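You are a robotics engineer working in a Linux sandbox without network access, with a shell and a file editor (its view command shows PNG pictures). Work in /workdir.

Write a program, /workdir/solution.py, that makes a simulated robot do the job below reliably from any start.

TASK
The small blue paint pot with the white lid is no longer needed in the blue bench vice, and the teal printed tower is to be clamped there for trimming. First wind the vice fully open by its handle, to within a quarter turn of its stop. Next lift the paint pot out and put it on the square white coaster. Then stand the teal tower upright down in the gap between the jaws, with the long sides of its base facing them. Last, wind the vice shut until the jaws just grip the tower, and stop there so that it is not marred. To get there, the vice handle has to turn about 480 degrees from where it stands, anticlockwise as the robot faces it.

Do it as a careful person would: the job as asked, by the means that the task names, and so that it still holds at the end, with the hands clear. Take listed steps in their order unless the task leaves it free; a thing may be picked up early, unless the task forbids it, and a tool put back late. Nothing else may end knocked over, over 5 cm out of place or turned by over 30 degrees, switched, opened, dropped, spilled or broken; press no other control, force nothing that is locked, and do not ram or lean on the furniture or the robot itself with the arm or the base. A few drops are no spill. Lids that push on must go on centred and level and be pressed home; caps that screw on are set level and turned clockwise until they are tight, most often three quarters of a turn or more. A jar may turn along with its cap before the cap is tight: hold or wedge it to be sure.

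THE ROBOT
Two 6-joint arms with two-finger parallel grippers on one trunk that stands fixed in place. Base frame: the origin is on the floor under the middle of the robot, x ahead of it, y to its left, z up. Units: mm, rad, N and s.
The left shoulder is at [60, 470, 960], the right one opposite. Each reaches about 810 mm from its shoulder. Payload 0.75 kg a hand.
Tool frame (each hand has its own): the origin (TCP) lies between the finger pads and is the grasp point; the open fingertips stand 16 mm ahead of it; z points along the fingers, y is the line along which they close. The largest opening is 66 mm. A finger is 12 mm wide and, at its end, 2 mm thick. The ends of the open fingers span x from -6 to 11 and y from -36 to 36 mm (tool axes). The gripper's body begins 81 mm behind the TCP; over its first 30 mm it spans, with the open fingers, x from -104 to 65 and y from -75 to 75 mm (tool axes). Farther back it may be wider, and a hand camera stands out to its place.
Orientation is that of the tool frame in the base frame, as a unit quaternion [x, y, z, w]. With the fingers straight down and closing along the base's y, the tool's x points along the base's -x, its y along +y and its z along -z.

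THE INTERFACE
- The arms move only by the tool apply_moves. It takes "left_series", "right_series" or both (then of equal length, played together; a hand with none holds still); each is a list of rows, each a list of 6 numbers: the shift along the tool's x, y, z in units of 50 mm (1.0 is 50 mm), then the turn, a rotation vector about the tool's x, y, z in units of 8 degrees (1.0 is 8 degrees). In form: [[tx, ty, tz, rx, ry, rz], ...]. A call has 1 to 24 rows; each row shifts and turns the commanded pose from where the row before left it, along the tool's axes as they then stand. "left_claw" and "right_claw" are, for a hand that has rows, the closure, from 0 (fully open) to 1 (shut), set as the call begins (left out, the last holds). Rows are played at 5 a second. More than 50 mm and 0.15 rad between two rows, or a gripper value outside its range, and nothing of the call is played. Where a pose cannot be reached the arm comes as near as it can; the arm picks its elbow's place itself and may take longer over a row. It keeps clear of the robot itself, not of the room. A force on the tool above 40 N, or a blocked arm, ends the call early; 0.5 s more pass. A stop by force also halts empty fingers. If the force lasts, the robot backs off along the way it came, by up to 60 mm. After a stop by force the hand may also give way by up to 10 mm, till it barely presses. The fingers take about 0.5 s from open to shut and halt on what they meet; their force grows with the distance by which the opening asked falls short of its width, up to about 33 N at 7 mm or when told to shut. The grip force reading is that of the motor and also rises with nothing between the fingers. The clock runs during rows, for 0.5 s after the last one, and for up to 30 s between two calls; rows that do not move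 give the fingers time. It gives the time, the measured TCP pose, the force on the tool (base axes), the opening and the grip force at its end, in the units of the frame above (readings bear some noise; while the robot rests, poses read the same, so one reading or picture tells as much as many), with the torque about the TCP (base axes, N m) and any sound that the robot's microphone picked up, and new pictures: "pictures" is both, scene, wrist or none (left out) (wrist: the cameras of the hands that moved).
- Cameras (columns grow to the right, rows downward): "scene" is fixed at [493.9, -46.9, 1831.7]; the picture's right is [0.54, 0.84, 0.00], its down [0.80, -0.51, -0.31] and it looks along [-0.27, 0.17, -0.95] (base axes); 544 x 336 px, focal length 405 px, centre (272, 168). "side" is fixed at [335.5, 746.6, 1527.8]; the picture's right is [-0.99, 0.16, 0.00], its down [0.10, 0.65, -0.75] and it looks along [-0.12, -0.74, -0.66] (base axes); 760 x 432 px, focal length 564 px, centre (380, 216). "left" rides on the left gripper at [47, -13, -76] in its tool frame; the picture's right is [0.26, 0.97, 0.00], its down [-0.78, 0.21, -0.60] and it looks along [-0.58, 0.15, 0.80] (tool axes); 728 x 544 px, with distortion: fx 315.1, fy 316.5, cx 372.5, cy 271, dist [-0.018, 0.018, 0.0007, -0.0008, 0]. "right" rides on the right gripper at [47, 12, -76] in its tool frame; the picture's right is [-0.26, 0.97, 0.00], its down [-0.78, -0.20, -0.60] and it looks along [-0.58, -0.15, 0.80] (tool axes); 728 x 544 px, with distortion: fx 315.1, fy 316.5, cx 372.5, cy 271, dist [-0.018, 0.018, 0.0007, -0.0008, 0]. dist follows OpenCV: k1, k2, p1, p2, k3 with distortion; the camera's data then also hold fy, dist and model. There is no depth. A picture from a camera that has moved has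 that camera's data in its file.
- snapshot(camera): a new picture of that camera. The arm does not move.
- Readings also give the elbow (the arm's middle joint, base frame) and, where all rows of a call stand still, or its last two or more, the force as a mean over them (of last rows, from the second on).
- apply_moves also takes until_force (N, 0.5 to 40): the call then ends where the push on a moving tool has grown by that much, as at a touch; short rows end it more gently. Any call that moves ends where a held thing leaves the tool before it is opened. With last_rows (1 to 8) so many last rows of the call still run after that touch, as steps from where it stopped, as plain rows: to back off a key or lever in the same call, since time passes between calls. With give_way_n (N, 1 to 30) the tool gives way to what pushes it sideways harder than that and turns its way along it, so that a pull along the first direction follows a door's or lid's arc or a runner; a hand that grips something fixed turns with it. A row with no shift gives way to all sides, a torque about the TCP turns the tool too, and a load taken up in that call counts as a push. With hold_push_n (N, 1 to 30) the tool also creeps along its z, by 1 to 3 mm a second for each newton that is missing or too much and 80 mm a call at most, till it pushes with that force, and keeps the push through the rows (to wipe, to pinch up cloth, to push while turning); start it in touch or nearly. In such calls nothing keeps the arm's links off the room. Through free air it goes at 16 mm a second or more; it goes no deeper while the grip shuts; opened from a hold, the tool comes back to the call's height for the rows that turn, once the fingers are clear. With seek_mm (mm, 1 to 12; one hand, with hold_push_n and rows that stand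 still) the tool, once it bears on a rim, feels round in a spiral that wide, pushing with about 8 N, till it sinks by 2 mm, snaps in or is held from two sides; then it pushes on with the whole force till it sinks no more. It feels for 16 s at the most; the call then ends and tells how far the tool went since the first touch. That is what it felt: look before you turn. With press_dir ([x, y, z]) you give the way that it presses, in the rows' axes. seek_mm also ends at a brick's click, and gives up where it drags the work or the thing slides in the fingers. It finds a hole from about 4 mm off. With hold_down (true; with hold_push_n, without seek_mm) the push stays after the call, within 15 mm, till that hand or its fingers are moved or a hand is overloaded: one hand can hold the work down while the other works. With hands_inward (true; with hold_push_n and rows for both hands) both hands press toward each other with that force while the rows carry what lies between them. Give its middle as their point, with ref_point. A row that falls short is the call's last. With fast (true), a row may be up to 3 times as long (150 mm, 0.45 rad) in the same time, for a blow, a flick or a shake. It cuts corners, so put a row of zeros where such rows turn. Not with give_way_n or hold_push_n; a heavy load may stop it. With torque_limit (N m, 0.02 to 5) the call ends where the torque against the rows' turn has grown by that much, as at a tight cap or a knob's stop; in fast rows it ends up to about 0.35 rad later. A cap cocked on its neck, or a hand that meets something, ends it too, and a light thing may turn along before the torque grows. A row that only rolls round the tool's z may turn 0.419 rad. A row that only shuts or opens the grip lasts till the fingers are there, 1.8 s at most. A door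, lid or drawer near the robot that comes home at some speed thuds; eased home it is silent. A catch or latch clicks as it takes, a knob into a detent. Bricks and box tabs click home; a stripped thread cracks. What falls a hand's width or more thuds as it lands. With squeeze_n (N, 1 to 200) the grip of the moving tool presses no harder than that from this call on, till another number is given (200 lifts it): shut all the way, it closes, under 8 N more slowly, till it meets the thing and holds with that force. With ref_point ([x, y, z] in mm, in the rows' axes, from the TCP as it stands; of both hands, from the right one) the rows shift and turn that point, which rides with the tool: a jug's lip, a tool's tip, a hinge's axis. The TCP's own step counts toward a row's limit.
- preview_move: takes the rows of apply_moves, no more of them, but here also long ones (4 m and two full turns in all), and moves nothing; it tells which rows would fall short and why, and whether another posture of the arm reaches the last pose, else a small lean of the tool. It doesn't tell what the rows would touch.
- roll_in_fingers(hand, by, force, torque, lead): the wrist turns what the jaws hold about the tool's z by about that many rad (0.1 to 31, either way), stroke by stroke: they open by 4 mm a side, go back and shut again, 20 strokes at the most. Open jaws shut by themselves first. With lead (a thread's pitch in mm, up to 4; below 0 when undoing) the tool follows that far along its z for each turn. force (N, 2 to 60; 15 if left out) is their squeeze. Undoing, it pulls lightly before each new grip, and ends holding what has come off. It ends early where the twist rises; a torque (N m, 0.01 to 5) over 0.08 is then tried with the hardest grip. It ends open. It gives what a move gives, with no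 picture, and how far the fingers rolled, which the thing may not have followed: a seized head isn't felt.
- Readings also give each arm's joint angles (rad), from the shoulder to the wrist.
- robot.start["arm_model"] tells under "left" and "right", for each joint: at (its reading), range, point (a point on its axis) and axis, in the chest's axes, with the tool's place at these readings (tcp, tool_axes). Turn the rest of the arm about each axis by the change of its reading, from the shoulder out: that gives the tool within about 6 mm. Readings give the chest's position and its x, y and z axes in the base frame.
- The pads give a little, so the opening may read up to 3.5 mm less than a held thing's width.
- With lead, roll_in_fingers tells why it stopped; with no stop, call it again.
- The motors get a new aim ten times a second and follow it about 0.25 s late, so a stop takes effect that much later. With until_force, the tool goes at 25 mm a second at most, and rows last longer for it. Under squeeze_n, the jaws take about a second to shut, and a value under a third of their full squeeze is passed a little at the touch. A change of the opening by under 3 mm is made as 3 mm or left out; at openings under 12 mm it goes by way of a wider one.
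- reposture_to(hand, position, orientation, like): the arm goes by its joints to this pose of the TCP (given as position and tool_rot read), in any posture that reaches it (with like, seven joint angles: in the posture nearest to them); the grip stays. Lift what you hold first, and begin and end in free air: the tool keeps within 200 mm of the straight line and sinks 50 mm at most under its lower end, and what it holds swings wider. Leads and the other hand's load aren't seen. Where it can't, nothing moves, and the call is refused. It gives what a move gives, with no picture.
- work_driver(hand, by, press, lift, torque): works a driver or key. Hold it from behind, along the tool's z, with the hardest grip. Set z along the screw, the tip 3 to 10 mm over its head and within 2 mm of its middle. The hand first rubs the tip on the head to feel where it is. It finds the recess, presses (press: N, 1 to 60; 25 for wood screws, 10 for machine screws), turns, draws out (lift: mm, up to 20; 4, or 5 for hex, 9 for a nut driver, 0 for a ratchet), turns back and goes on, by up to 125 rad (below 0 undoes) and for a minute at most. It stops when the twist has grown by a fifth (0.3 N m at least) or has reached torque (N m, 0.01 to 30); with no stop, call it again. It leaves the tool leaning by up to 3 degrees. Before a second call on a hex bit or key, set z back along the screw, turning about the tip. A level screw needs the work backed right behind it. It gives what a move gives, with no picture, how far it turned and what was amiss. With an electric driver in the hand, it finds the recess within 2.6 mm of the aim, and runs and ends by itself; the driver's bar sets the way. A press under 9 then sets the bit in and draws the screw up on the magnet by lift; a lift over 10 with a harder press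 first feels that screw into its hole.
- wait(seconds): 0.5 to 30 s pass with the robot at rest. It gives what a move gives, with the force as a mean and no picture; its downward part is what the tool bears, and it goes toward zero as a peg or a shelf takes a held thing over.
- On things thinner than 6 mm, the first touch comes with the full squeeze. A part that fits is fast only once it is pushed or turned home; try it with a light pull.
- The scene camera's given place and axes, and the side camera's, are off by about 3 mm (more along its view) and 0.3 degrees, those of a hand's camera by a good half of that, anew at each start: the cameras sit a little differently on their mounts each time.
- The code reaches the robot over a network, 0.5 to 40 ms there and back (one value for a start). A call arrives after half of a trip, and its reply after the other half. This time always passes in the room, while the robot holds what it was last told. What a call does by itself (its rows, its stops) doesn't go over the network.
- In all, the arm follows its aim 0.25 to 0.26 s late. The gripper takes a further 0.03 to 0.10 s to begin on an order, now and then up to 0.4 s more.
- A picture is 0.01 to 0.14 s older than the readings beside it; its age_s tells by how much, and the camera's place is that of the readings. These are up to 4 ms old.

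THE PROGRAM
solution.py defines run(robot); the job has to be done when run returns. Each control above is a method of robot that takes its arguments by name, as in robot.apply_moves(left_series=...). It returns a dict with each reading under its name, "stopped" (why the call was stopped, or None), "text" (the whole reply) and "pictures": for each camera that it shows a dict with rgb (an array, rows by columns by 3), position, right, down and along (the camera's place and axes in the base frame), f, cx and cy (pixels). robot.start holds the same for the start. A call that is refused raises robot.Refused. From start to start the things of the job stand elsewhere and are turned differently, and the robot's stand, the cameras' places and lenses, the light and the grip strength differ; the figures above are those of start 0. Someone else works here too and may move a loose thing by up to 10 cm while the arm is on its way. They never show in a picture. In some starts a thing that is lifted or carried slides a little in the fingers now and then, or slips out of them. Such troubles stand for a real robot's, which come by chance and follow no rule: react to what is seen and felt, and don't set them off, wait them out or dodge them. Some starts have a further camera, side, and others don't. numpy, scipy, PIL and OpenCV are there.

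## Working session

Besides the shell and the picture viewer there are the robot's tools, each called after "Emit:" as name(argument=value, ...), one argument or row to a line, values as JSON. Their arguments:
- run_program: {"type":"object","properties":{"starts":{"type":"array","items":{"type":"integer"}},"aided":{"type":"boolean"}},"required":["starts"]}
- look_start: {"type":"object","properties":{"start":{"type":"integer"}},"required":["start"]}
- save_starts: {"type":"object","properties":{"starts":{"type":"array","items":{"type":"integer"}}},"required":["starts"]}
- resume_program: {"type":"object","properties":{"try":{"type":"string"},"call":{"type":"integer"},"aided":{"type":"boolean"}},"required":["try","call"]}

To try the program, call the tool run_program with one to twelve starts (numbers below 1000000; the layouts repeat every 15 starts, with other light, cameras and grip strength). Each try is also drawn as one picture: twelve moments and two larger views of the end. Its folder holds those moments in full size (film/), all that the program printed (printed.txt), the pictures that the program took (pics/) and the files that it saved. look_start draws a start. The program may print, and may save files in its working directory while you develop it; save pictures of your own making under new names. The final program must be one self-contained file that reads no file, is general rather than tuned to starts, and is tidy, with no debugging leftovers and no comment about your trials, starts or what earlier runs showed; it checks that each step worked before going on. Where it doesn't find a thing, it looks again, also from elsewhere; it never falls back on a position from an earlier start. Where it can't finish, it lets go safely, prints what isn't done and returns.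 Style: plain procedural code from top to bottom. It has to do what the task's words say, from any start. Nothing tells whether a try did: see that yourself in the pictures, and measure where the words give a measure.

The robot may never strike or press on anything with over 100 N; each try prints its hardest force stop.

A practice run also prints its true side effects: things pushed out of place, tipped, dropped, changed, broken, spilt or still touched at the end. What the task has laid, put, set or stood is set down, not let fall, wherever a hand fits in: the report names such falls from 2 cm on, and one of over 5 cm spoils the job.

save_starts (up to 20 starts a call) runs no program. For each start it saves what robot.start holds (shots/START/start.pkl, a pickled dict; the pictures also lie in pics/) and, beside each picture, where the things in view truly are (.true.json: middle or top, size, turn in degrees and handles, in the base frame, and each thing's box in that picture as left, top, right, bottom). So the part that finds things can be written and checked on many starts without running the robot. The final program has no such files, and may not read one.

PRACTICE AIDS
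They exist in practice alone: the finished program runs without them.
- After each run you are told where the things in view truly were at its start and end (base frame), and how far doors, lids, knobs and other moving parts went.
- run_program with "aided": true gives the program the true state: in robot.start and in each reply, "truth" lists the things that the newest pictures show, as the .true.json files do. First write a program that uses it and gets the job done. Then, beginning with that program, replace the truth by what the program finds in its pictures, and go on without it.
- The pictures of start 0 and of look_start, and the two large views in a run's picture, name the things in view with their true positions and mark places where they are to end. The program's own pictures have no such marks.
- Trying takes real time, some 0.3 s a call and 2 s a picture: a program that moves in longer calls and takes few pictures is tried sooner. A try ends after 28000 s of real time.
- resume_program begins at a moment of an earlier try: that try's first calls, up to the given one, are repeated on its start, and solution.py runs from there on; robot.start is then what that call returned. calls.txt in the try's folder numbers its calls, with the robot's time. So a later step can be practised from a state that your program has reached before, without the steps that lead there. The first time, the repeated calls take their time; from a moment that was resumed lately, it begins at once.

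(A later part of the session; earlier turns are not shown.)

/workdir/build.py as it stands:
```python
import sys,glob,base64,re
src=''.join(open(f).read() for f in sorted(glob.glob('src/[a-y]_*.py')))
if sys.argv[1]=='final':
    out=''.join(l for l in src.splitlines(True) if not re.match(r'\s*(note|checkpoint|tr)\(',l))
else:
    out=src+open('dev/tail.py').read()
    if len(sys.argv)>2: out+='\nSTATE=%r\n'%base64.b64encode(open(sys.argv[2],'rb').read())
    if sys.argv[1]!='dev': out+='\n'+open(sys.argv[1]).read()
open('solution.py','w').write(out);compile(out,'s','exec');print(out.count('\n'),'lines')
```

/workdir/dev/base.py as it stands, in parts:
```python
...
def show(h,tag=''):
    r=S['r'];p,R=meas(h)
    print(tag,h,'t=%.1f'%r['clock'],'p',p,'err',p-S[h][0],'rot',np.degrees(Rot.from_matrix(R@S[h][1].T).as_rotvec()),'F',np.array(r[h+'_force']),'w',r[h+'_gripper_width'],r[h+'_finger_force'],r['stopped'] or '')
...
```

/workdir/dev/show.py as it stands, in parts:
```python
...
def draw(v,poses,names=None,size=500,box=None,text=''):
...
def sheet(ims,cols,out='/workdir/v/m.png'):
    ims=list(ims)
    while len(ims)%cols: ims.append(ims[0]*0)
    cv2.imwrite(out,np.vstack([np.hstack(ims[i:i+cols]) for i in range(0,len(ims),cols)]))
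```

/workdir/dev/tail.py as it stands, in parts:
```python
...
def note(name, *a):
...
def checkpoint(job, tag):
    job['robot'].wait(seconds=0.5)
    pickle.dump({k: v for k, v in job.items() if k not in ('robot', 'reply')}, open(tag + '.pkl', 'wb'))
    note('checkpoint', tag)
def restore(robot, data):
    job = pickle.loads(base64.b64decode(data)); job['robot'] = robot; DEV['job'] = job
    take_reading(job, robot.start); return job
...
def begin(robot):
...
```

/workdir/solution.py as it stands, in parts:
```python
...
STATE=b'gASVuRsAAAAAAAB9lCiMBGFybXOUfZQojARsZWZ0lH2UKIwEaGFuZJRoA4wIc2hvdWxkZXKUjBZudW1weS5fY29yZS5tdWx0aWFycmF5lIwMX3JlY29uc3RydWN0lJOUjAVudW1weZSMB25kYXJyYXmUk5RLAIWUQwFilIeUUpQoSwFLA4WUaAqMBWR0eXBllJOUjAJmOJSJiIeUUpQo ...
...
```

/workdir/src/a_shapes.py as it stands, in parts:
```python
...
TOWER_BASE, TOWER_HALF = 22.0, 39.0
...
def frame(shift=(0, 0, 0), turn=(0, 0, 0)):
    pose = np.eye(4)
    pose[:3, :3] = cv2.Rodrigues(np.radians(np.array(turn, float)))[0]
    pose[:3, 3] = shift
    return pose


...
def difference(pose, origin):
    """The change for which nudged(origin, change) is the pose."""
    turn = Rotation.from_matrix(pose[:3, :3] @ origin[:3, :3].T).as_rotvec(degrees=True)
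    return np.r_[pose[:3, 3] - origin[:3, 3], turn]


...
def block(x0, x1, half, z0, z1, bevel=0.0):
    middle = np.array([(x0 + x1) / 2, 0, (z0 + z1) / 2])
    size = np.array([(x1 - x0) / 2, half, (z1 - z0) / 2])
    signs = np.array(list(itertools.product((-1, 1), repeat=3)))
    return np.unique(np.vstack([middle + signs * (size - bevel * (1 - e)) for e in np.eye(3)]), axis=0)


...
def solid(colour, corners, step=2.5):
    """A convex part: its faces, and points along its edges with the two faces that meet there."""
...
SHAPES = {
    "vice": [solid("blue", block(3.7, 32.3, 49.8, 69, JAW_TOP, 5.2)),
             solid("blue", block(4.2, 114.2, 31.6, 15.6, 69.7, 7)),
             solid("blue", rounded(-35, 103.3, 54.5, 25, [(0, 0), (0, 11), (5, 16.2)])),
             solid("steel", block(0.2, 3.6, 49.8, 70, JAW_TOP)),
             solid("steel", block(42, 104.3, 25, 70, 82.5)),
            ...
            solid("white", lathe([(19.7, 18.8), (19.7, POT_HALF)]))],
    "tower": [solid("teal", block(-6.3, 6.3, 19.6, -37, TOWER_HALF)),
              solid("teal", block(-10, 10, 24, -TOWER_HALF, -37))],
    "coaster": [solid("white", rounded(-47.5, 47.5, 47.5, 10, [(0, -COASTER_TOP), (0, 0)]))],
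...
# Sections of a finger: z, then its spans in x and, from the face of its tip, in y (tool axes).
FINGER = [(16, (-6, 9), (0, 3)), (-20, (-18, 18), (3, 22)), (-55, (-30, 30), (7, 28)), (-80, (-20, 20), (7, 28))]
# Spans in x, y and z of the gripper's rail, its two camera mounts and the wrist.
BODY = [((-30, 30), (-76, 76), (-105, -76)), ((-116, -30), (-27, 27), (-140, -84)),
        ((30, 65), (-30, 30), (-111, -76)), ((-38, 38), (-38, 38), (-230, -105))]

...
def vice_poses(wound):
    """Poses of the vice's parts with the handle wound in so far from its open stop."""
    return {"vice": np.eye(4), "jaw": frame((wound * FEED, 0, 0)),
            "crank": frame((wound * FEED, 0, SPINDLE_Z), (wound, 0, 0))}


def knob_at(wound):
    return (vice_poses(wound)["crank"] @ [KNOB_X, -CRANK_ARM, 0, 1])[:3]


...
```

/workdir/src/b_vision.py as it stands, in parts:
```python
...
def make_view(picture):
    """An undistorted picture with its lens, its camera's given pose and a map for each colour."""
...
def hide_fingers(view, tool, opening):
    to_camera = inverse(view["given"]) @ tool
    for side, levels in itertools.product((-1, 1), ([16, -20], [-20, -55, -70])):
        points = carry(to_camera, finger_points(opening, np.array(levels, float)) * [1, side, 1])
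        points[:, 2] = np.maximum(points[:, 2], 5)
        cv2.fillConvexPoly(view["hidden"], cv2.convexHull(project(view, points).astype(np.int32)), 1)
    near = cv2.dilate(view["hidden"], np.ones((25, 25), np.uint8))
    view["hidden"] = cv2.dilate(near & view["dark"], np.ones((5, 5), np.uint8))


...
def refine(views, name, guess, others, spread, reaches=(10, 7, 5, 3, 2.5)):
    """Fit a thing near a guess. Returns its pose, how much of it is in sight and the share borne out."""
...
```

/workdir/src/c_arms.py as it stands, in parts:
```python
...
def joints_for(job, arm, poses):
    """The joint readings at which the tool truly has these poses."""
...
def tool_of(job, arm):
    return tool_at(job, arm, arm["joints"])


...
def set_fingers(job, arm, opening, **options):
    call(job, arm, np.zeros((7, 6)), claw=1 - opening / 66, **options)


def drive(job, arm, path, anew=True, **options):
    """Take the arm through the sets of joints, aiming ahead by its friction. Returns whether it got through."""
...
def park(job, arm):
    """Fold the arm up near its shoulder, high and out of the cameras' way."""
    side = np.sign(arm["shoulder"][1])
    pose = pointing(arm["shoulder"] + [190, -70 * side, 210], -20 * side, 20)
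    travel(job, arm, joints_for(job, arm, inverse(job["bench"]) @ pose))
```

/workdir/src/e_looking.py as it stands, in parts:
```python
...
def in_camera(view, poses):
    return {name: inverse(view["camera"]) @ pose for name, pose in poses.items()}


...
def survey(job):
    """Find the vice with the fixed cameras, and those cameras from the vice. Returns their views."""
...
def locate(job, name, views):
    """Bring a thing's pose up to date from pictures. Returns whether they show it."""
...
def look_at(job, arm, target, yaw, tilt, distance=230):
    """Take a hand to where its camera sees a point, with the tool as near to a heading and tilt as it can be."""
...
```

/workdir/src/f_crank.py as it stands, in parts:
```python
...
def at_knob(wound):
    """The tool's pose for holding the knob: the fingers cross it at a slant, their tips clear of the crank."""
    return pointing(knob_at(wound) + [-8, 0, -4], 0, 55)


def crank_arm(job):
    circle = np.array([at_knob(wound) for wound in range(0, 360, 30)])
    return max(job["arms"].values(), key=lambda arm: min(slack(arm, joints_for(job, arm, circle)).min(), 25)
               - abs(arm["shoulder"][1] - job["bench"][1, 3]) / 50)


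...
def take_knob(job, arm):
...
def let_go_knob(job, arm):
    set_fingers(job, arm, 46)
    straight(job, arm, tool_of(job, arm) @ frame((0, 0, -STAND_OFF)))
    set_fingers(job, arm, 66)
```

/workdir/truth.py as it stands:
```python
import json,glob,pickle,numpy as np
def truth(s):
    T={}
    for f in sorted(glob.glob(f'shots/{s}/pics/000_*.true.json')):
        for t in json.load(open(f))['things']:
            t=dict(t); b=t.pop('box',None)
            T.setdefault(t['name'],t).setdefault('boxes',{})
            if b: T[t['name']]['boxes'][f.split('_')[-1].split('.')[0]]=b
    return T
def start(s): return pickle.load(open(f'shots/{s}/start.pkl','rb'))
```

View /workdir/v/m.png

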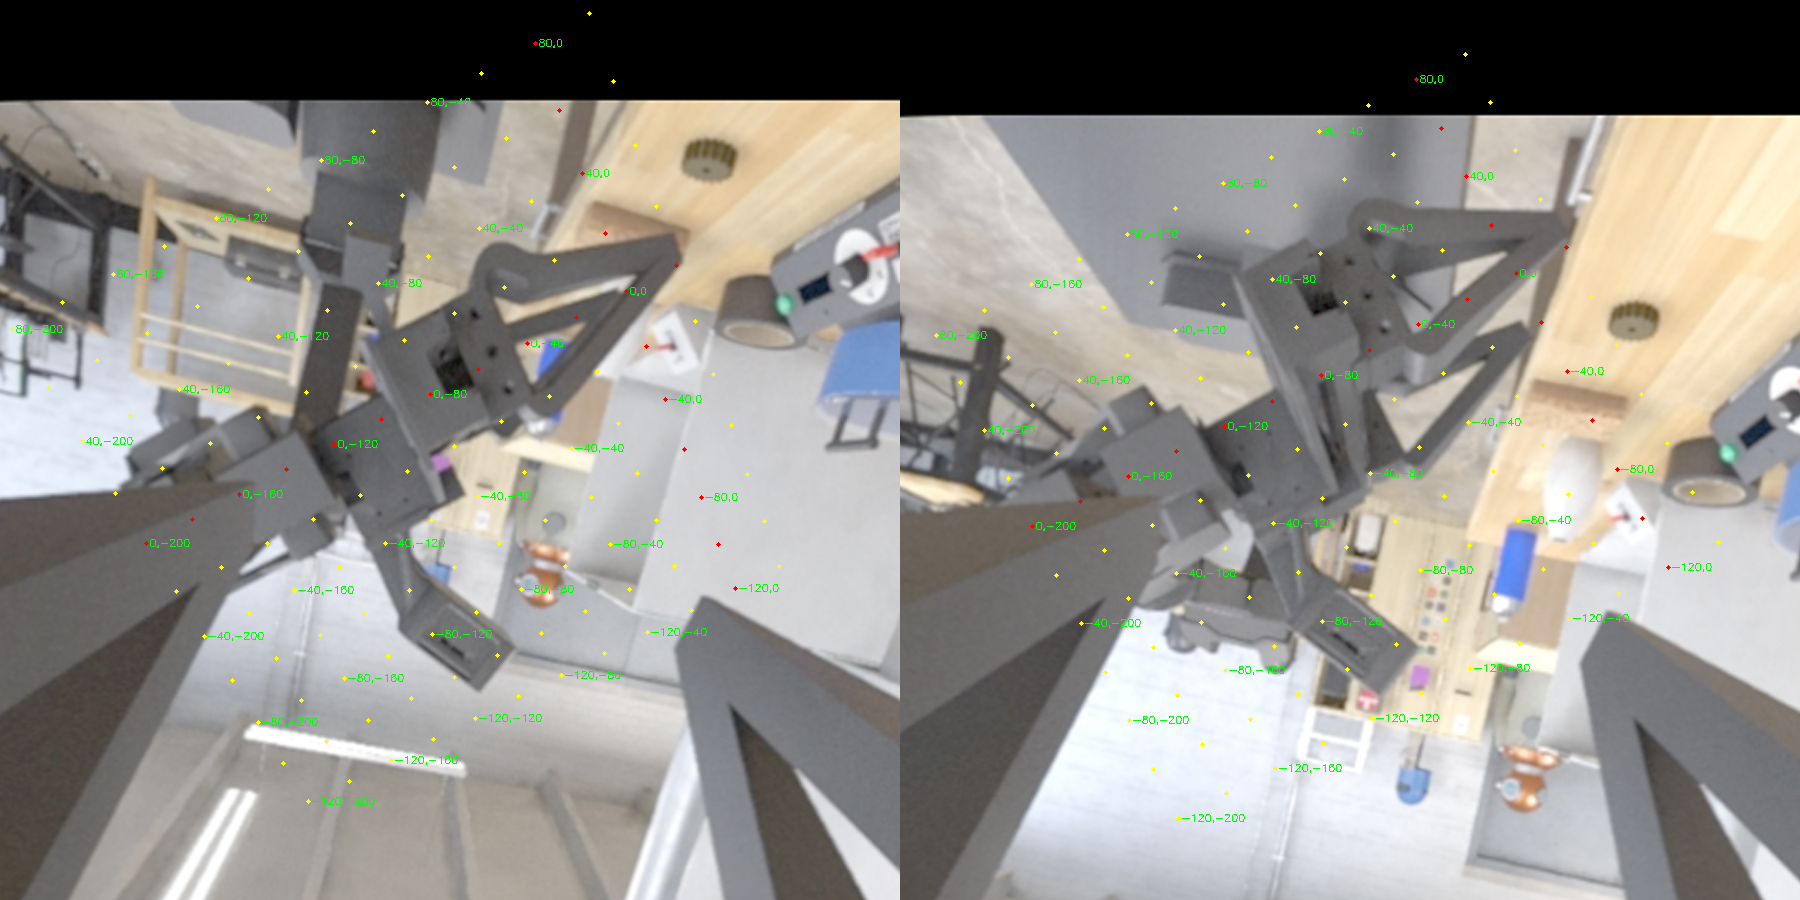

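```bash
cd /workdir; python3 - <<'EOF'
import pickle
for t,r in pickle.load(open('runs/004_start0/log.pkl','rb'))[5:16]:
    print(t,list(r.get('pictures',{})),[(x['name'][-6:],x.get('now')) for x in (r.get('truth') or []) if 'vice' in x['name']])
EOF
cat > dev/t12.py <<'EOF'
exec(open('/workdir/dev/show.py').read())
import json
S=pickle.load(open('runs/008_start11/shots.pkl','rb'));V=[]
for tag,rgb,lens,cam,hid,tl,tr in S:
    if tag!='tower':continue
    v=make_view(dict(rgb=rgb,f=1,cx=0,cy=0,position=[0,0,0],right=[1,0,0],down=[0,1,0],along=[0,0,1]));v.update(lens=lens,camera=cam,hidden=hid);V.append(v)
V0=pickle.load(open('/tmp/tv.pkl','rb'));V0=[V0[i] for i in (1,2,3,5,6,7,8,9,12,13,14,15)]
O=vice_poses(110.7)
def setd(d):SHAPES['tower']=[solid("teal", block(-d[0], d[0], d[1], -39+d[4], d[5])),solid("teal", block(-d[2],d[2], d[3], -39, -39+d[4]))]
d=np.array(eval(sys.argv[1]),float);setd(d)
p,a,b=refine(V,'tower',frame((-12,-2,107)),O,[3,3,.1,.1,.1,2]);print(difference(p,np.eye(4)),a,b)
p0,a,b=refine(V0,'tower',frame((34,-210,39)),{},[3,3,1,.1,.1,4]);print(difference(p0,np.eye(4)),a,b)
sheet([draw(v,in_camera(v,dict(O,tower=p)),['tower'],size=450) for v in V]+[draw(v,in_camera(v,dict(tower=p0)),size=450) for v in V0[1:10:3]],4)
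EOF
python3 dev/t12.py [6,21,11,25,2,39]
```

```text
in ['left'] [('handle', 480.0), ('aw gap', None), ('ce jaw', 8.0)]
grip ['left'] [('handle', 480.6), ('aw gap', None), ('ce jaw', 8.0)]
a450 [] [('handle', 456.6), ('aw gap', None), ('ce jaw', 7.6)]
a420 ['left'] [('handle', 425.1), ('aw gap', None), ('ce jaw', 7.1)]
 ['right'] [('handle', 425.0), ('aw gap', None), ('ce jaw', 7.1)]
a390 [] [('handle', 393.8), ('aw gap', None), ('ce jaw', 6.6)]
a360 [] [('handle', 378.0), ('aw gap', None), ('ce jaw', 6.3)]
 ['right'] [('handle', 377.9), ('aw gap', None), ('ce jaw', 6.3)]
a330 [] [('handle', 345.4), ('aw gap', None), ('ce jaw', 5.8)]
a300 ['left'] [('handle', 307.7), ('aw gap', None), ('ce jaw', 5.1)]
 ['right'] [('handle', 307.5), ('aw gap', None), ('ce jaw', 5.1)]
[-11.91  -2.34 106.99  -0.    -0.03  -0.19] 599.2303703286377 0.8271043795009908
[  34.2  -210.04   38.6     0.     -0.04    2.78] 1264.1058908654643 0.8917785788049716
```

View /workdir/v/m.png

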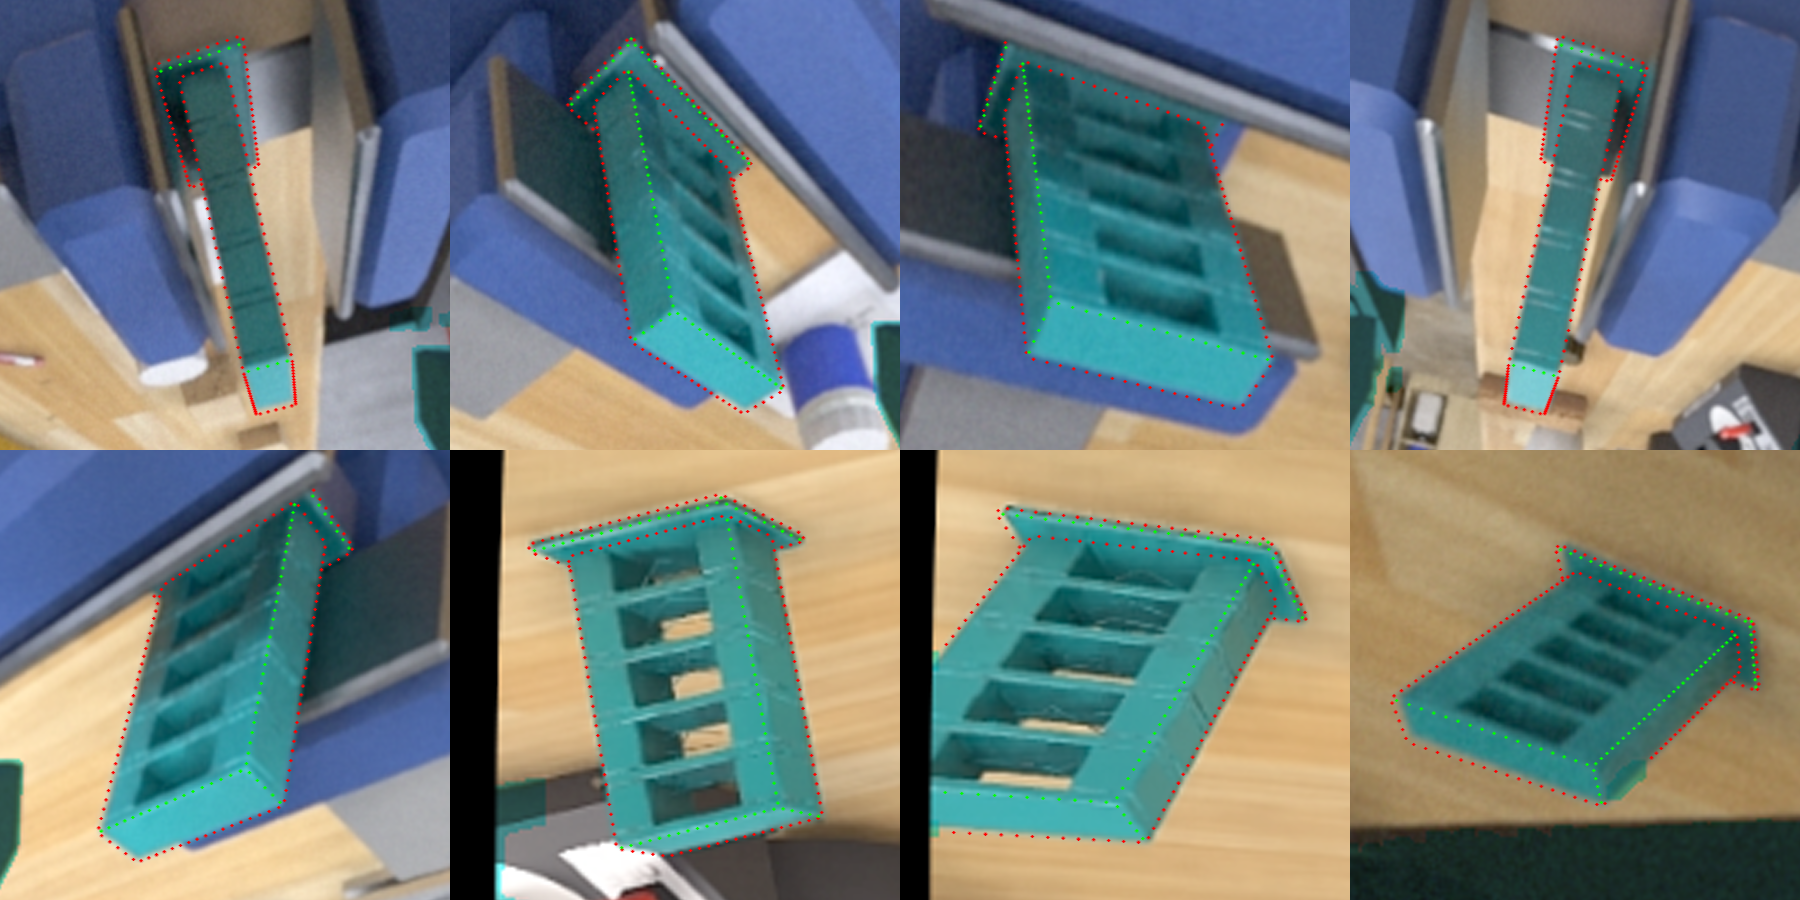

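```bash
cd /workdir; python3 - <<'EOF'
def sub(f,a,b):
    s=open(f).read();assert s.count(a)==1,(f,a,s.count(a));open(f,'w').write(s.replace(a,b))
sub('src/a_shapes.py','block(-6.3, 6.3, 19.6, -37, TOWER_HALF)','block(-6, 6, 21, -37, 38.6)')
sub('src/a_shapes.py','block(-10, 10, 24, -TOWER_HALF, -37)','block(-TOWER_BASE / 2, TOWER_BASE / 2, 25, -TOWER_HALF, -37)')
sub('src/a_shapes.py','FINGER = [(16, (-6, 9), (0, 3)), (-20, (-18, 18), (3, 22)), (-55, (-30, 30), (7, 28)), (-80, (-20, 20), (7, 28))]','FINGER = [(16, (-6, 11), (0, 3)), (-20, (-16, 23), (3, 22)), (-50, (-27, 35), (7, 28)), (-80, (-26, 26), (7, 28))]')
sub('src/a_shapes.py','''BODY = [((-30, 30), (-76, 76), (-105, -76)), ((-116, -30), (-27, 27), (-140, -84)),
        ((30, 65), (-30, 30), (-111, -76)), ((-38, 38), (-38, 38), (-230, -105))]''','''BODY = [((-38, 38), (-76, 76), (-105, -80)), ((-108, -38), (-27, 27), (-138, -94)),
        ((38, 65), (-30, 30), (-111, -80)), ((-38, 38), (-38, 38), (-230, -105))]''')
sub('src/b_vision.py','([16, -20], [-20, -55, -70])','([16, -20], [-20, -50, -70])')
sub('src/f_crank.py','knob_at(wound) + [-8, 0, -4], 0, 55','knob_at(wound) + [-6, 0, -2], 0, 45')
EOF
cat > dev/x3.py <<'EOF'
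def T(job):
    t={x['name'].split()[-1]:x for x in job['reply']['truth']};return t
def run(robot):
    job=restore(robot,STATE);L,R=job['arms']['left'],job['arms']['right']
    job['things']['tower']=frame((-12,-2,107))
    look_at(job,R,[-12,0,100],90,50,190)
    look_at(job,L,[-70,0,60],0,45)
    take_knob(job,L);w=job['wound'];tr(job)
    def pose(w,ry,lead):
        p=at_knob(w);p[1,3]*=ry/60
        p[2,3]=max(p[2,3]-lead*max(0,np.cos(np.radians(w-35))),-4);return p
    w=120
    for turn,(sq,ry,lead) in enumerate(((15,60,0),(8,66,0),(8,60,10))):
        note('params',sq,ry,lead);set_fingers(job,L,0,squeeze_n=sq)
        for k in range(12 if turn<2 else 10):
            ok=drive(job,L,joints_for(job,L,np.array([pose(w+j,ry,lead) for j in(10,20,30)])),anew=False);w+=30
            t=T(job);now=t['handle']['now']
            note('t',w,'lag %.1f'%(w-now),'hand-knob',tool_of(job,L)[:3,3]-knob_at(now),'z %.1f'%tool_of(job,L)[2,3],L['opening'],job['reply']['left_force'],t.get('tower',{}).get('centre'),t.get('tower',{}).get('tilt'))
            if not ok:return
    job['wound']=w;checkpoint(job,'near')
EOF
python3 build.py dev/x3.py runs/007_start11/tower.pkl
```

```text
1158 lines
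```

Emit:
resume_program(
  try="007_start11",
  call=112,
  aided=true,
)

```text
start 11: the program ran to its end; ended at 208 s after 26 calls; force stops 1, the hardest at 48 N; side effects: vice screw is still touched; picture: runs/009_start11/film.png
truly, at the start (base frame, mm): vice handle middle [218.0, 77.0, 907.0], turned to 480.0 degrees (shut 0.0, open 2400.0); settled paint pot middle [340.0, 75.0, 994.0], turned -179.0 degrees; blank coaster middle [380.0, 260.0, 863.0], turned -180.0 degrees; stringy test tower middle [380.0, -140.0, 899.0], turned -90.0 degrees; bench vice jaw gap top [325.0, 70.0, 928.0], turned -90.0 degrees; vice jaw middle [319.0, 70.0, 928.0], slid to 8.0 (shut 0.0, open 40.0); tarnished brass gear middle [350.0, -330.0, 867.0], turned -180.0 degrees; polishing tumbler power switch middle [498.0, -285.0, 910.0], turned to -0.0 degrees (shut 0.0, open 44.0); extrusion offcut middle [550.0, 0.0, 870.0], turned -180.0 degrees; wall hook middle [559.0, -130.0, 868.0], turned -106.0 degrees; pencil middle [540.0, 290.0, 864.0], turned -50.0 degrees; polishing tumbler timer dial middle [505.0, -338.0, 911.0], turned to 0.0 degrees (shut 0.0, open 120.0); rough wood offcut middle [380.0, 500.0, 877.0], turned -180.0 degrees
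truly, at the end (base frame, mm): vice handle middle [216.0, 59.0, 910.0], turned to 395.0 degrees (shut 0.0, open 2400.0); settled paint pot middle [383.0, 260.0, 897.0], turned -163.0 degrees; blank coaster middle [380.0, 260.0, 863.0], turned -180.0 degrees; stringy test tower middle [339.0, 68.0, 967.0], turned -90.0 degrees; bench vice jaw gap top [325.0, 70.0, 928.0], turned -90.0 degrees; vice jaw middle [317.0, 70.0, 928.0], slid to 6.6 (shut 0.0, open 40.0); extrusion offcut middle [550.0, 0.0, 870.0], turned -180.0 degrees; wall hook middle [559.0, -130.0, 868.0], turned -106.0 degrees; polishing tumbler power switch middle [498.0, -285.0, 910.0], turned to -0.0 degrees (shut 0.0, open 44.0); tarnished brass gear middle [350.0, -330.0, 867.0], turned -180.0 degrees; polishing tumbler timer dial middle [505.0, -338.0, 911.0], turned to 0.0 degrees (shut 0.0, open 120.0); drill bench third drawer middle [442.0, -283.0, 746.0], slid to 0.0 (shut 0.0, open 340.0); pencil middle [540.0, 290.0, 864.0], turned -50.0 degrees; printed bracket middle [700.0, -120.0, 885.0], turned -143.0 degrees; spring clamp middle [706.0, 169.0, 873.0], turned -160.0 degrees
truly, parts that move: vice handle turns from 0 (shut) to 2400 (open) degrees: 480 at the start, 110.7 to 480 on the way, 395 at the end; vice jaw slides from 0 (shut) to 40 (open) mm: 8 at the start, 1.8 to 8 on the way, 6.6 at the end; polishing tumbler power switch turns from 0 (shut) to 44 (open) degrees: -0 at the start, -0 to -0 on the way, -0 at the end; polishing tumbler timer dial turns from 0 (shut) to 120 (open) degrees: 0 at the start, 0 to 0 on the way, 0 at the end; drill bench third drawer slides from 0 (shut) to 340 (open) mm: 0 at the start, 0 to 0 on the way, 0 at the end; drill bench second drawer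 slides from 0 (shut) to 340 (open) mm: 0 at the start, 0 to 0 on the way, 0 at the end
```

```bash
cd /workdir; cut -c1-200 runs/009_start11/log.txt; tail -1 runs/009_start11/calls.txt
```

```text
 176.6 #0 vice right seen 452 share 0.74 [ 1.  -0.1  0.8  0.   0.4 -0. ] reach 17
 181.6 #1 vice left seen 342 share 0.89 [ 0.3  0.2 -0.5  0.2 -0.1  0.2] reach 10
 184.6 #2 vice left seen 195 share 0.97 [-0.7 -0.5  0.2 -0.   0.  -0.1] reach 7
 184.6 #3 crank  wound 110.9 backing 118
 193.8 knob 15.6 [-1.5  0.  -0.9  0.1  0.8 -0.1]
 193.8 TRUTH  handle 111.80 | pot [383.0, 260.0, 897.0] tilt 0 yaw -163.0 | coaster [380.0, 260.0, 863.0] tilt 0 yaw -180.0 | tower [334.0, 68.0, 967.0] tilt 0 yaw -90.0 | jaw 1.90
 193.8 params 15 60 0
 196.9 t 150 lag -2.9 hand-knob [-6.9 -0.8 -8.1] z 22.6 14.3 [0.6, -17.9, -10.3] [335.0, 68.0, 967.0] 0
 198.0 t 180 lag -4.0 hand-knob [-7.2 -0.8 -7.5] z 54.7 14.5 [2.1, -2.4, -14.0] [335.0, 68.0, 967.0] 0
 199.2 t 210 lag 0.0 hand-knob [-7.6 -0.8 -7.7] z 80.3 14.5 [1.9, -2.5, -16.3] [336.0, 68.0, 967.0] 0
 200.3 t 240 lag 2.9 hand-knob [-7.2 -0.9 -5.4] z 103.0 14.7 [2.7, 15.5, -11.4] [336.0, 68.0, 967.0] 0
 201.5 t 270 lag 2.6 hand-knob [-7.4 -1.3 -2.6] z 115.3 15.4 [0.6, 20.2, -5.2] [337.0, 68.0, 967.0] 0
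 202.7 t 300 lag 4.5 hand-knob [-7.4 -1.3 -5.5] z 106.7 15.0 [0.8, 23.7, -4.9] [337.0, 68.0, 967.0] 0
 203.8 t 330 lag 6.1 hand-knob [-7.6 -1.3 -6.9] z 86.4 14.3 [-1.9, 23.2, -0.3] [338.0, 68.0, 967.0] 0
 204.9 t 360 lag 9.7 hand-knob [-7.3 -1.3 -7.9] z 60.2 14.3 [-1.7, -2.0, 7.7] [338.0, 68.0, 967.0] 0
 206.6 t 390 lag 16.0 hand-knob [ -6.7  -0.9 -11.4] z 32.0 13.6 [-1.0, -13.9, 6.1] [338.0, 68.0, 967.0] 0
 207.9 STOP left stopped in row 3 (left hand): the force on the tool passed its limit at 48 N (the readings are from after the stop); the commanded pose is now the measured one | clock: 207.9 left_pos
 207.9 t 420 lag 24.9 hand-knob [ -7.3  -1.3 -13.8] z 9.7 13.2 [5.9, 1.6, -14.2] [339.0, 68.0, 967.0] 0
138 207.9 s apply_moves
```

```bash
cd /workdir; cat > dev/x4.py <<'EOF'
def T(job):
    t={x['name'].split()[-1]:x for x in job['reply']['truth']};return t
def run(robot):
    job=begin(robot)
    job['bench']=frame((3000,0,0))
    for arm in job['arms'].values(): park(job,arm)
    views=survey(job)
    for name in('pot','tower','coaster'): locate(job,name,views)
    L=arm=crank_arm(job);side=np.sign(arm['shoulder'][1]);h=L['hand']
    look_at(job,arm,[-10,0,70],-50*side,20)
    look_at(job,arm,[-70,0,60],0,45)
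    take_knob(job,arm)
    def pose(w,ry,lead,d):
        p=at_knob(w);p[1,3]*=ry/60
        p[2,3]=max(p[2,3]-lead*max(0,d*np.cos(np.radians(w-35*d))),-4);return p
    for sq,ry,lead in ((7,60,0),(7,66,0),(7,60,10),(15,66,10),(3,63,5),(7,66,10)):
        set_fingers(job,L,0,squeeze_n=sq)
        for d in(-1,1):
            w=480 if d<0 else 90;rec=[]
            for k in range(13):
                ok=drive(job,L,joints_for(job,L,np.array([pose(w+j*d,ry,lead,d) for j in(10,20,30)])),anew=False);w+=30*d
                now=T(job)['handle']['now'];p=tool_of(job,L)[:3,3]
                rec.append((w,(w-now)*d,(p-knob_at(now))[2],p[2],L['opening'],job['reply'][h+'_force'][1],job['reply'][h+'_force'][2]))
                if not ok:
                    job['wound']=now;let_go_knob(job,L);take_knob(job,L);set_fingers(job,L,0,squeeze_n=sq)
            note('params',sq,ry,lead,d,'\n'+'\n'.join('%5s'%n+''.join('%6.0f'%x if n!='open' else '%6.1f'%x for x in r) for n,r in zip(('w','lag','roll','z','open','Fy','Fz'),zip(*rec))))
    job['wound']=480;let_go_knob(job,L)
EOF
python3 build.py dev/x4.py
```

```text
1163 lines
```

Emit:
run_program(
  starts=[11],
  aided=true,
)

```text
start 11: the program ran to its end; ended at 280 s after 197 calls; force stops 2, the hardest at 40 N; side effects: none; picture: runs/010_start11/film.png
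truly, at the start (base frame, mm): vice handle middle [218.0, 77.0, 907.0], turned to 480.0 degrees (shut 0.0, open 2400.0); settled paint pot middle [340.0, 75.0, 994.0], turned -179.0 degrees; blank coaster middle [380.0, 260.0, 863.0], turned -180.0 degrees; stringy test tower middle [380.0, -140.0, 899.0], turned -90.0 degrees; bench vice jaw gap top [325.0, 70.0, 928.0], turned -90.0 degrees; vice jaw middle [319.0, 70.0, 928.0], slid to 8.0 (shut 0.0, open 40.0); tarnished brass gear middle [350.0, -330.0, 867.0], turned -180.0 degrees; polishing tumbler power switch middle [498.0, -285.0, 910.0], turned to -0.0 degrees (shut 0.0, open 44.0); extrusion offcut middle [550.0, 0.0, 870.0], turned -180.0 degrees; wall hook middle [559.0, -130.0, 868.0], turned -106.0 degrees; pencil middle [540.0, 290.0, 864.0], turned -50.0 degrees; polishing tumbler timer dial middle [505.0, -338.0, 911.0], turned to 0.0 degrees (shut 0.0, open 120.0); rough wood offcut middle [380.0, 500.0, 877.0], turned -180.0 degrees
truly, at the end (base frame, mm): vice handle middle [218.0, 78.0, 907.0], turned to 487.1 degrees (shut 0.0, open 2400.0); settled paint pot middle [339.0, 71.0, 993.0], turned -155.0 degrees; blank coaster middle [380.0, 260.0, 863.0], turned -180.0 degrees; stringy test tower middle [380.0, -140.0, 899.0], turned -90.0 degrees; bench vice jaw gap top [325.0, 70.0, 928.0], turned -90.0 degrees; vice jaw middle [319.0, 70.0, 928.0], slid to 8.1 (shut 0.0, open 40.0); sanding block middle [340.0, -510.0, 875.0], turned -180.0 degrees; tarnished brass gear middle [350.0, -330.0, 867.0], turned -180.0 degrees; unpainted vase middle [380.0, -630.0, 925.0], turned -180.0 degrees; polishing tumbler timer dial middle [505.0, -338.0, 911.0], turned to 0.0 degrees (shut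 0.0, open 120.0); polishing tumbler start button middle [509.0, -459.0, 907.0], slid to -0.0 (shut 0.0, open 4.0); polishing tumbler power switch middle [498.0, -285.0, 910.0], turned to -0.0 degrees (shut 0.0, open 44.0); polishing tumbler lid middle [636.0, -370.0, 1006.0], turned to -0.0 degrees (shut 0.0, open 100.0); extrusion offcut middle [550.0, 0.0, 870.0], turned -180.0 degrees; drill bench second drawer middle [442.0, 383.0, 746.0], slid to 0.0 (shut 0.0, open 340.0); duct tape middle [540.0, -580.0, 884.0], turned -180.0 degrees
truly, parts that move: vice handle turns from 0 (shut) to 2400 (open) degrees: 480 at the start, 93.5 to 489.2 on the way, 487.1 at the end; vice jaw slides from 0 (shut) to 40 (open) mm: 8 at the start, 1.6 to 8.2 on the way, 8.1 at the end; polishing tumbler power switch turns from 0 (shut) to 44 (open) degrees: -0 at the start, -0 to -0 on the way, -0 at the end; polishing tumbler timer dial turns from 0 (shut) to 120 (open) degrees: 0 at the start, 0 to 0 on the way, 0 at the end; polishing tumbler start button slides from 0 (shut) to 4 (open) mm: -0 at the start, -0 to -0 on the way, -0 at the end; polishing tumbler lid turns from 0 (shut) to 100 (open) degrees: -0 at the start, -0 to -0 on the way, -0 at the end; drill bench second drawer slides from 0 (shut) to 340 (open) mm: 0 at the start, 0 to 0 on the way, 0 at the end; drill bench third drawer slides from 0 (shut) to 340 (open) mm: 0 at the start, 0 to 0 on the way, 0 at the end
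```

```bash
cd /workdir; cut -c1-170 runs/010_start11/log.txt | grep -v '#'
```

```text
  26.9 knob 15.4 [ 0.1 -0.6  0.8  0.4  0.2 -0. ]
  45.3 params 7 60 0 -1 
    w   450   420   390   360   330   300   270   240   210   180   150   120    90
  lag     4     3     3    10     6     2     0     1     2     8    10    10     5
 roll    -6    -3    -3    -2    -0    -4    -5    -5    -6    -8   -13   -14    -9
    z    -7     2    22    45    82   105   113   105    84    59    25    -3   -11
 open  14.3  15.4  15.2  15.4  16.1  15.0  14.3  14.7  14.3  14.1  13.2  12.8  13.9
   Fy    17    19    19    -1   -27   -21   -20   -21   -20    -4    20    23    19
   Fz     0     0    -2   -14    -3    -2    -2    -3    -3     7     2    -1    -4
  62.8 params 7 60 0 1 
    w   120   150   180   210   240   270   300   330   360   390   420   450   480
  lag    -1    -2    -1     0     3     2     2     3     5    12     0    -2    -2
 roll    -8    -7    -6    -5    -3    -5    -5    -5    -8   -12   -11   -11    -9
    z    -1    22    53    83   106   113   106    85    55    28    -5   -13    -2
 open  14.1  14.3  14.5  14.7  15.2  14.5  14.5  14.5  14.1  13.2  13.4  13.4  13.9
   Fy   -15   -16    -3    -0    17    18    21    21    -3   -17   -19   -21   -17
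   Fz   -10   -10   -14   -14    -4    -4    -4     0     8     3    -7    -5    -5
  81.6 params 7 66 0 -1 
    w   450   420   390   360   330   300   270   240   210   180   150   120    90
  lag     5    -0    -3     4     5     4    -0    -4    -4     4     7     7     4
 roll    -6    -6    -8   -11   -11    -9    -8    -4    -0    -1    -4    -8    -6
    z    -8    -0    22    43    72    99   110   104    84    61    30     2    -8
 open  14.3  14.3  14.3  13.4  13.4  14.1  14.1  14.7  16.1  16.1  15.0  14.3  14.3
   Fy    17    18    21     9   -20   -21   -22   -20   -26   -13    10    18    18
   Fz     0     1     0   -12    -8    -5    -3    -4    -6     8     5     1     0
  98.9 params 7 66 0 1 
    w   120   150   180   210   240   270   300   330   360   390   420   450   480
  lag    -4   -13   -14    -1     5     1    -1    -6    -4     5     1    -3    -7
 roll   -10   -14   -19    -9    -5    -5    -4    -1    -1    -5   -10   -11   -11
    z    -1    26    53    80   103   113   106    81    53    28    -3   -13    -0
 open  13.9  13.0  12.8  14.1  14.7  14.7  15.0  15.6  15.8  14.5  13.9  13.4  13.6
   Fy   -18   -20   -14   -14    16    18    21    18     8     1   -20   -19   -17
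   Fz    -9    -8   -17   -13    -7    -4    -4     1     9    10    -8   -11    -9
 118.7 params 7 60 10 -1 
    w   450   420   390   360   330   300   270   240   210   180   150   120    90
  lag     7     5     6    11     8     2     1     3     2     4     4     9     8
 roll    -7    -6    -3    -3    -1    -4    -6    -6    -8   -13   -17   -20   -12
    z    -9    -2    20    44    79   105   112   105    82    49    15    -9   -14
 open  14.3  14.5  15.2  15.4  15.8  15.0  14.3  14.3  14.1  13.2  12.3  11.7  13.2
   Fy    19    18    20    -2   -27   -21   -19   -20   -14    -3    16    20    19
   Fz    -1     0    -1   -13    -3    -1    -1    -2     1     8     6     0    -6
 135.1 params 7 60 10 1 
    w   120   150   180   210   240   270   300   330   360   390   420   450   480
  lag    -2    -3    -5    -2     1     2     2     2    -1     2     0    -3    -2
 roll   -11   -12   -13   -12    -8    -5    -6    -8   -11   -14   -18   -13   -11
    z    -4    19    50    77   102   113   105    81    47    16   -12   -15    -4
 open  13.4  13.4  13.2  13.2  14.1  14.5  14.3  14.3  13.6  13.0  12.1  13.0  13.4
   Fy   -17   -18    -1    -8    13    18    20    18    -2    -4   -21   -19   -17
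   Fz   -10   -10   -14   -17   -11    -4    -3     2     7     5    -8   -15   -11
 152.2 STOP left stopped in row 3 (left hand): the force on the tool passed its limit at 40 N (the readings are from after the stop) (hand on the robot's body); the comma
 166.9 knob 14.7 [-0.1  1.2 -0.9  0.1 -0.   0.1]
 168.9 params 15 66 10 -1 
    w   450   420   390   360   330   300   270   240   210   180   150   120    90
  lag     5    -0    -3     4     4     4     1     0     1     3     4     7    18
 roll   -11    -8   -10   -14   -14   -13   -11    -8    -6    -7   -11   -14   -15
    z   -13    -2    20    40    71    94   107   103    83    55    21    -4   -14
 open  13.4  13.9  13.6  12.8  13.0  13.0  13.2  14.1  14.3  14.3  13.4  12.8  12.5
   Fy    23    20    21     8   -21   -24   -24   -25   -27   -11    11    18   -10
   Fz    -4    -1    -2   -14    -9    -8    -7    -8    -4    11     8     3     2
 174.0 STOP left stopped in row 3 (left hand): the force on the tool passed its limit at 40 N (the readings are from after the stop); the commanded pose is now the measur
 188.5 knob 15.0 [ 0.3 -1.4 -1.4  0.1 -0.1 -0.6]
 201.3 params 15 66 10 1 
    w   120   150   180   210   240   270   300   330   360   390   420   450   480
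  lag    -2   -13   -13     4     7     3    -1    -3    -5     1     2    -4    -7
 roll    -6   -13   -18   -18    -2    -4    -5    -5    -6    -9   -15   -15   -15
    z     1    27    54    67   104   114   104    80    47    19    -7   -17    -5
 open  14.3  13.0  12.1  11.9  15.4  14.5  14.5  14.3  14.3  13.9  12.5  12.3  12.3
   Fy   -19   -21   -19    -8    16    19    22    25     3     8   -20   -23   -17
   Fz    -8    -7   -19     5    -7    -5    -3     0     8    14    -6   -18   -14
 221.3 params 3 63 5 -1 
    w   450   420   390   360   330   300   270   240   210   180   150   120    90
  lag     6     3     4    10     8     2     2    -0    -2     1     4     6     4
 roll    -6    -5    -1    -2    -1    -4    -6    -4    -3    -4    -8   -11    -5
    z    -7    -1    23    45    79   105   112   106    83    55    24    -2    -7
 open  14.3  14.7  15.4  15.6  16.1  14.7  14.5  14.7  15.2  15.0  14.3  14.1  14.7
   Fy    19    17    18     3   -25   -20   -19   -20   -22    -9    13    19    17
   Fz    -2     1    -1   -12    -4    -1    -1    -3    -5     8     5     2     0
 237.9 params 3 63 5 1 
    w   120   150   180   210   240   270   300   330   360   390   420   450   480
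  lag    -2    -6   -10    -1     5     2     2    -1    -2     4     0    -4    -4
 roll    -7    -8   -14    -6    -1    -4    -3    -5    -7   -10   -14   -11    -8
    z     1    25    54    82   106   114   108    82    50    22    -8   -12    -0
 open  14.3  14.1  14.7  16.3  15.6  15.2  15.2  14.7  14.5  13.9  13.0  13.6  14.1
   Fy   -16   -18    -7   -12    16    17    19    11     4    -2   -21   -19   -17
   Fz    -8    -8   -13   -16    -5    -2    -2     2     2     8    -3    -6   -11
 257.3 params 7 66 10 -1 
    w   450   420   390   360   330   300   270   240   210   180   150   120    90
  lag     5     1    -1     5     5     4    -0    -4    -5    -4    -1     3     6
 roll    -6    -5    -8   -11   -10    -8    -6    -3    -1    -1    -6   -11    -8
    z    -8     0    21    42    74   100   112   104    82    53    21    -3   -10
 open  14.3  14.5  14.3  13.4  13.9  14.1  14.3  15.0  15.8  15.6  14.3  13.4  14.1
   Fy    19    18    22     4   -21   -22   -20   -22   -22   -14     7    14    19
   Fz    -2     0     1   -13    -7    -4    -2    -6    -4     9     7     5    -4
 273.8 params 7 66 10 1 
    w   120   150   180   210   240   270   300   330   360   390   420   450   480
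  lag    -5   -10   -14     0     6     2     1    -2    -8     2     2    -4    -6
 roll   -10   -13   -18    -7    -4    -5    -4    -5    -4   -12   -16   -14   -13
    z    -2    24    55    80   103   113   107    80    46    17    -9   -15    -4
 open  13.6  13.2  14.3  14.5  15.0  14.5  15.2  14.5  15.0  13.2  12.3  13.0  13.0
   Fy   -17   -19   -20   -12    16    18    21    22     7    -0   -19   -19   -17
   Fz    -9    -8   -16   -18    -4    -4    -3     0    10     8    -1    -9    -4
```

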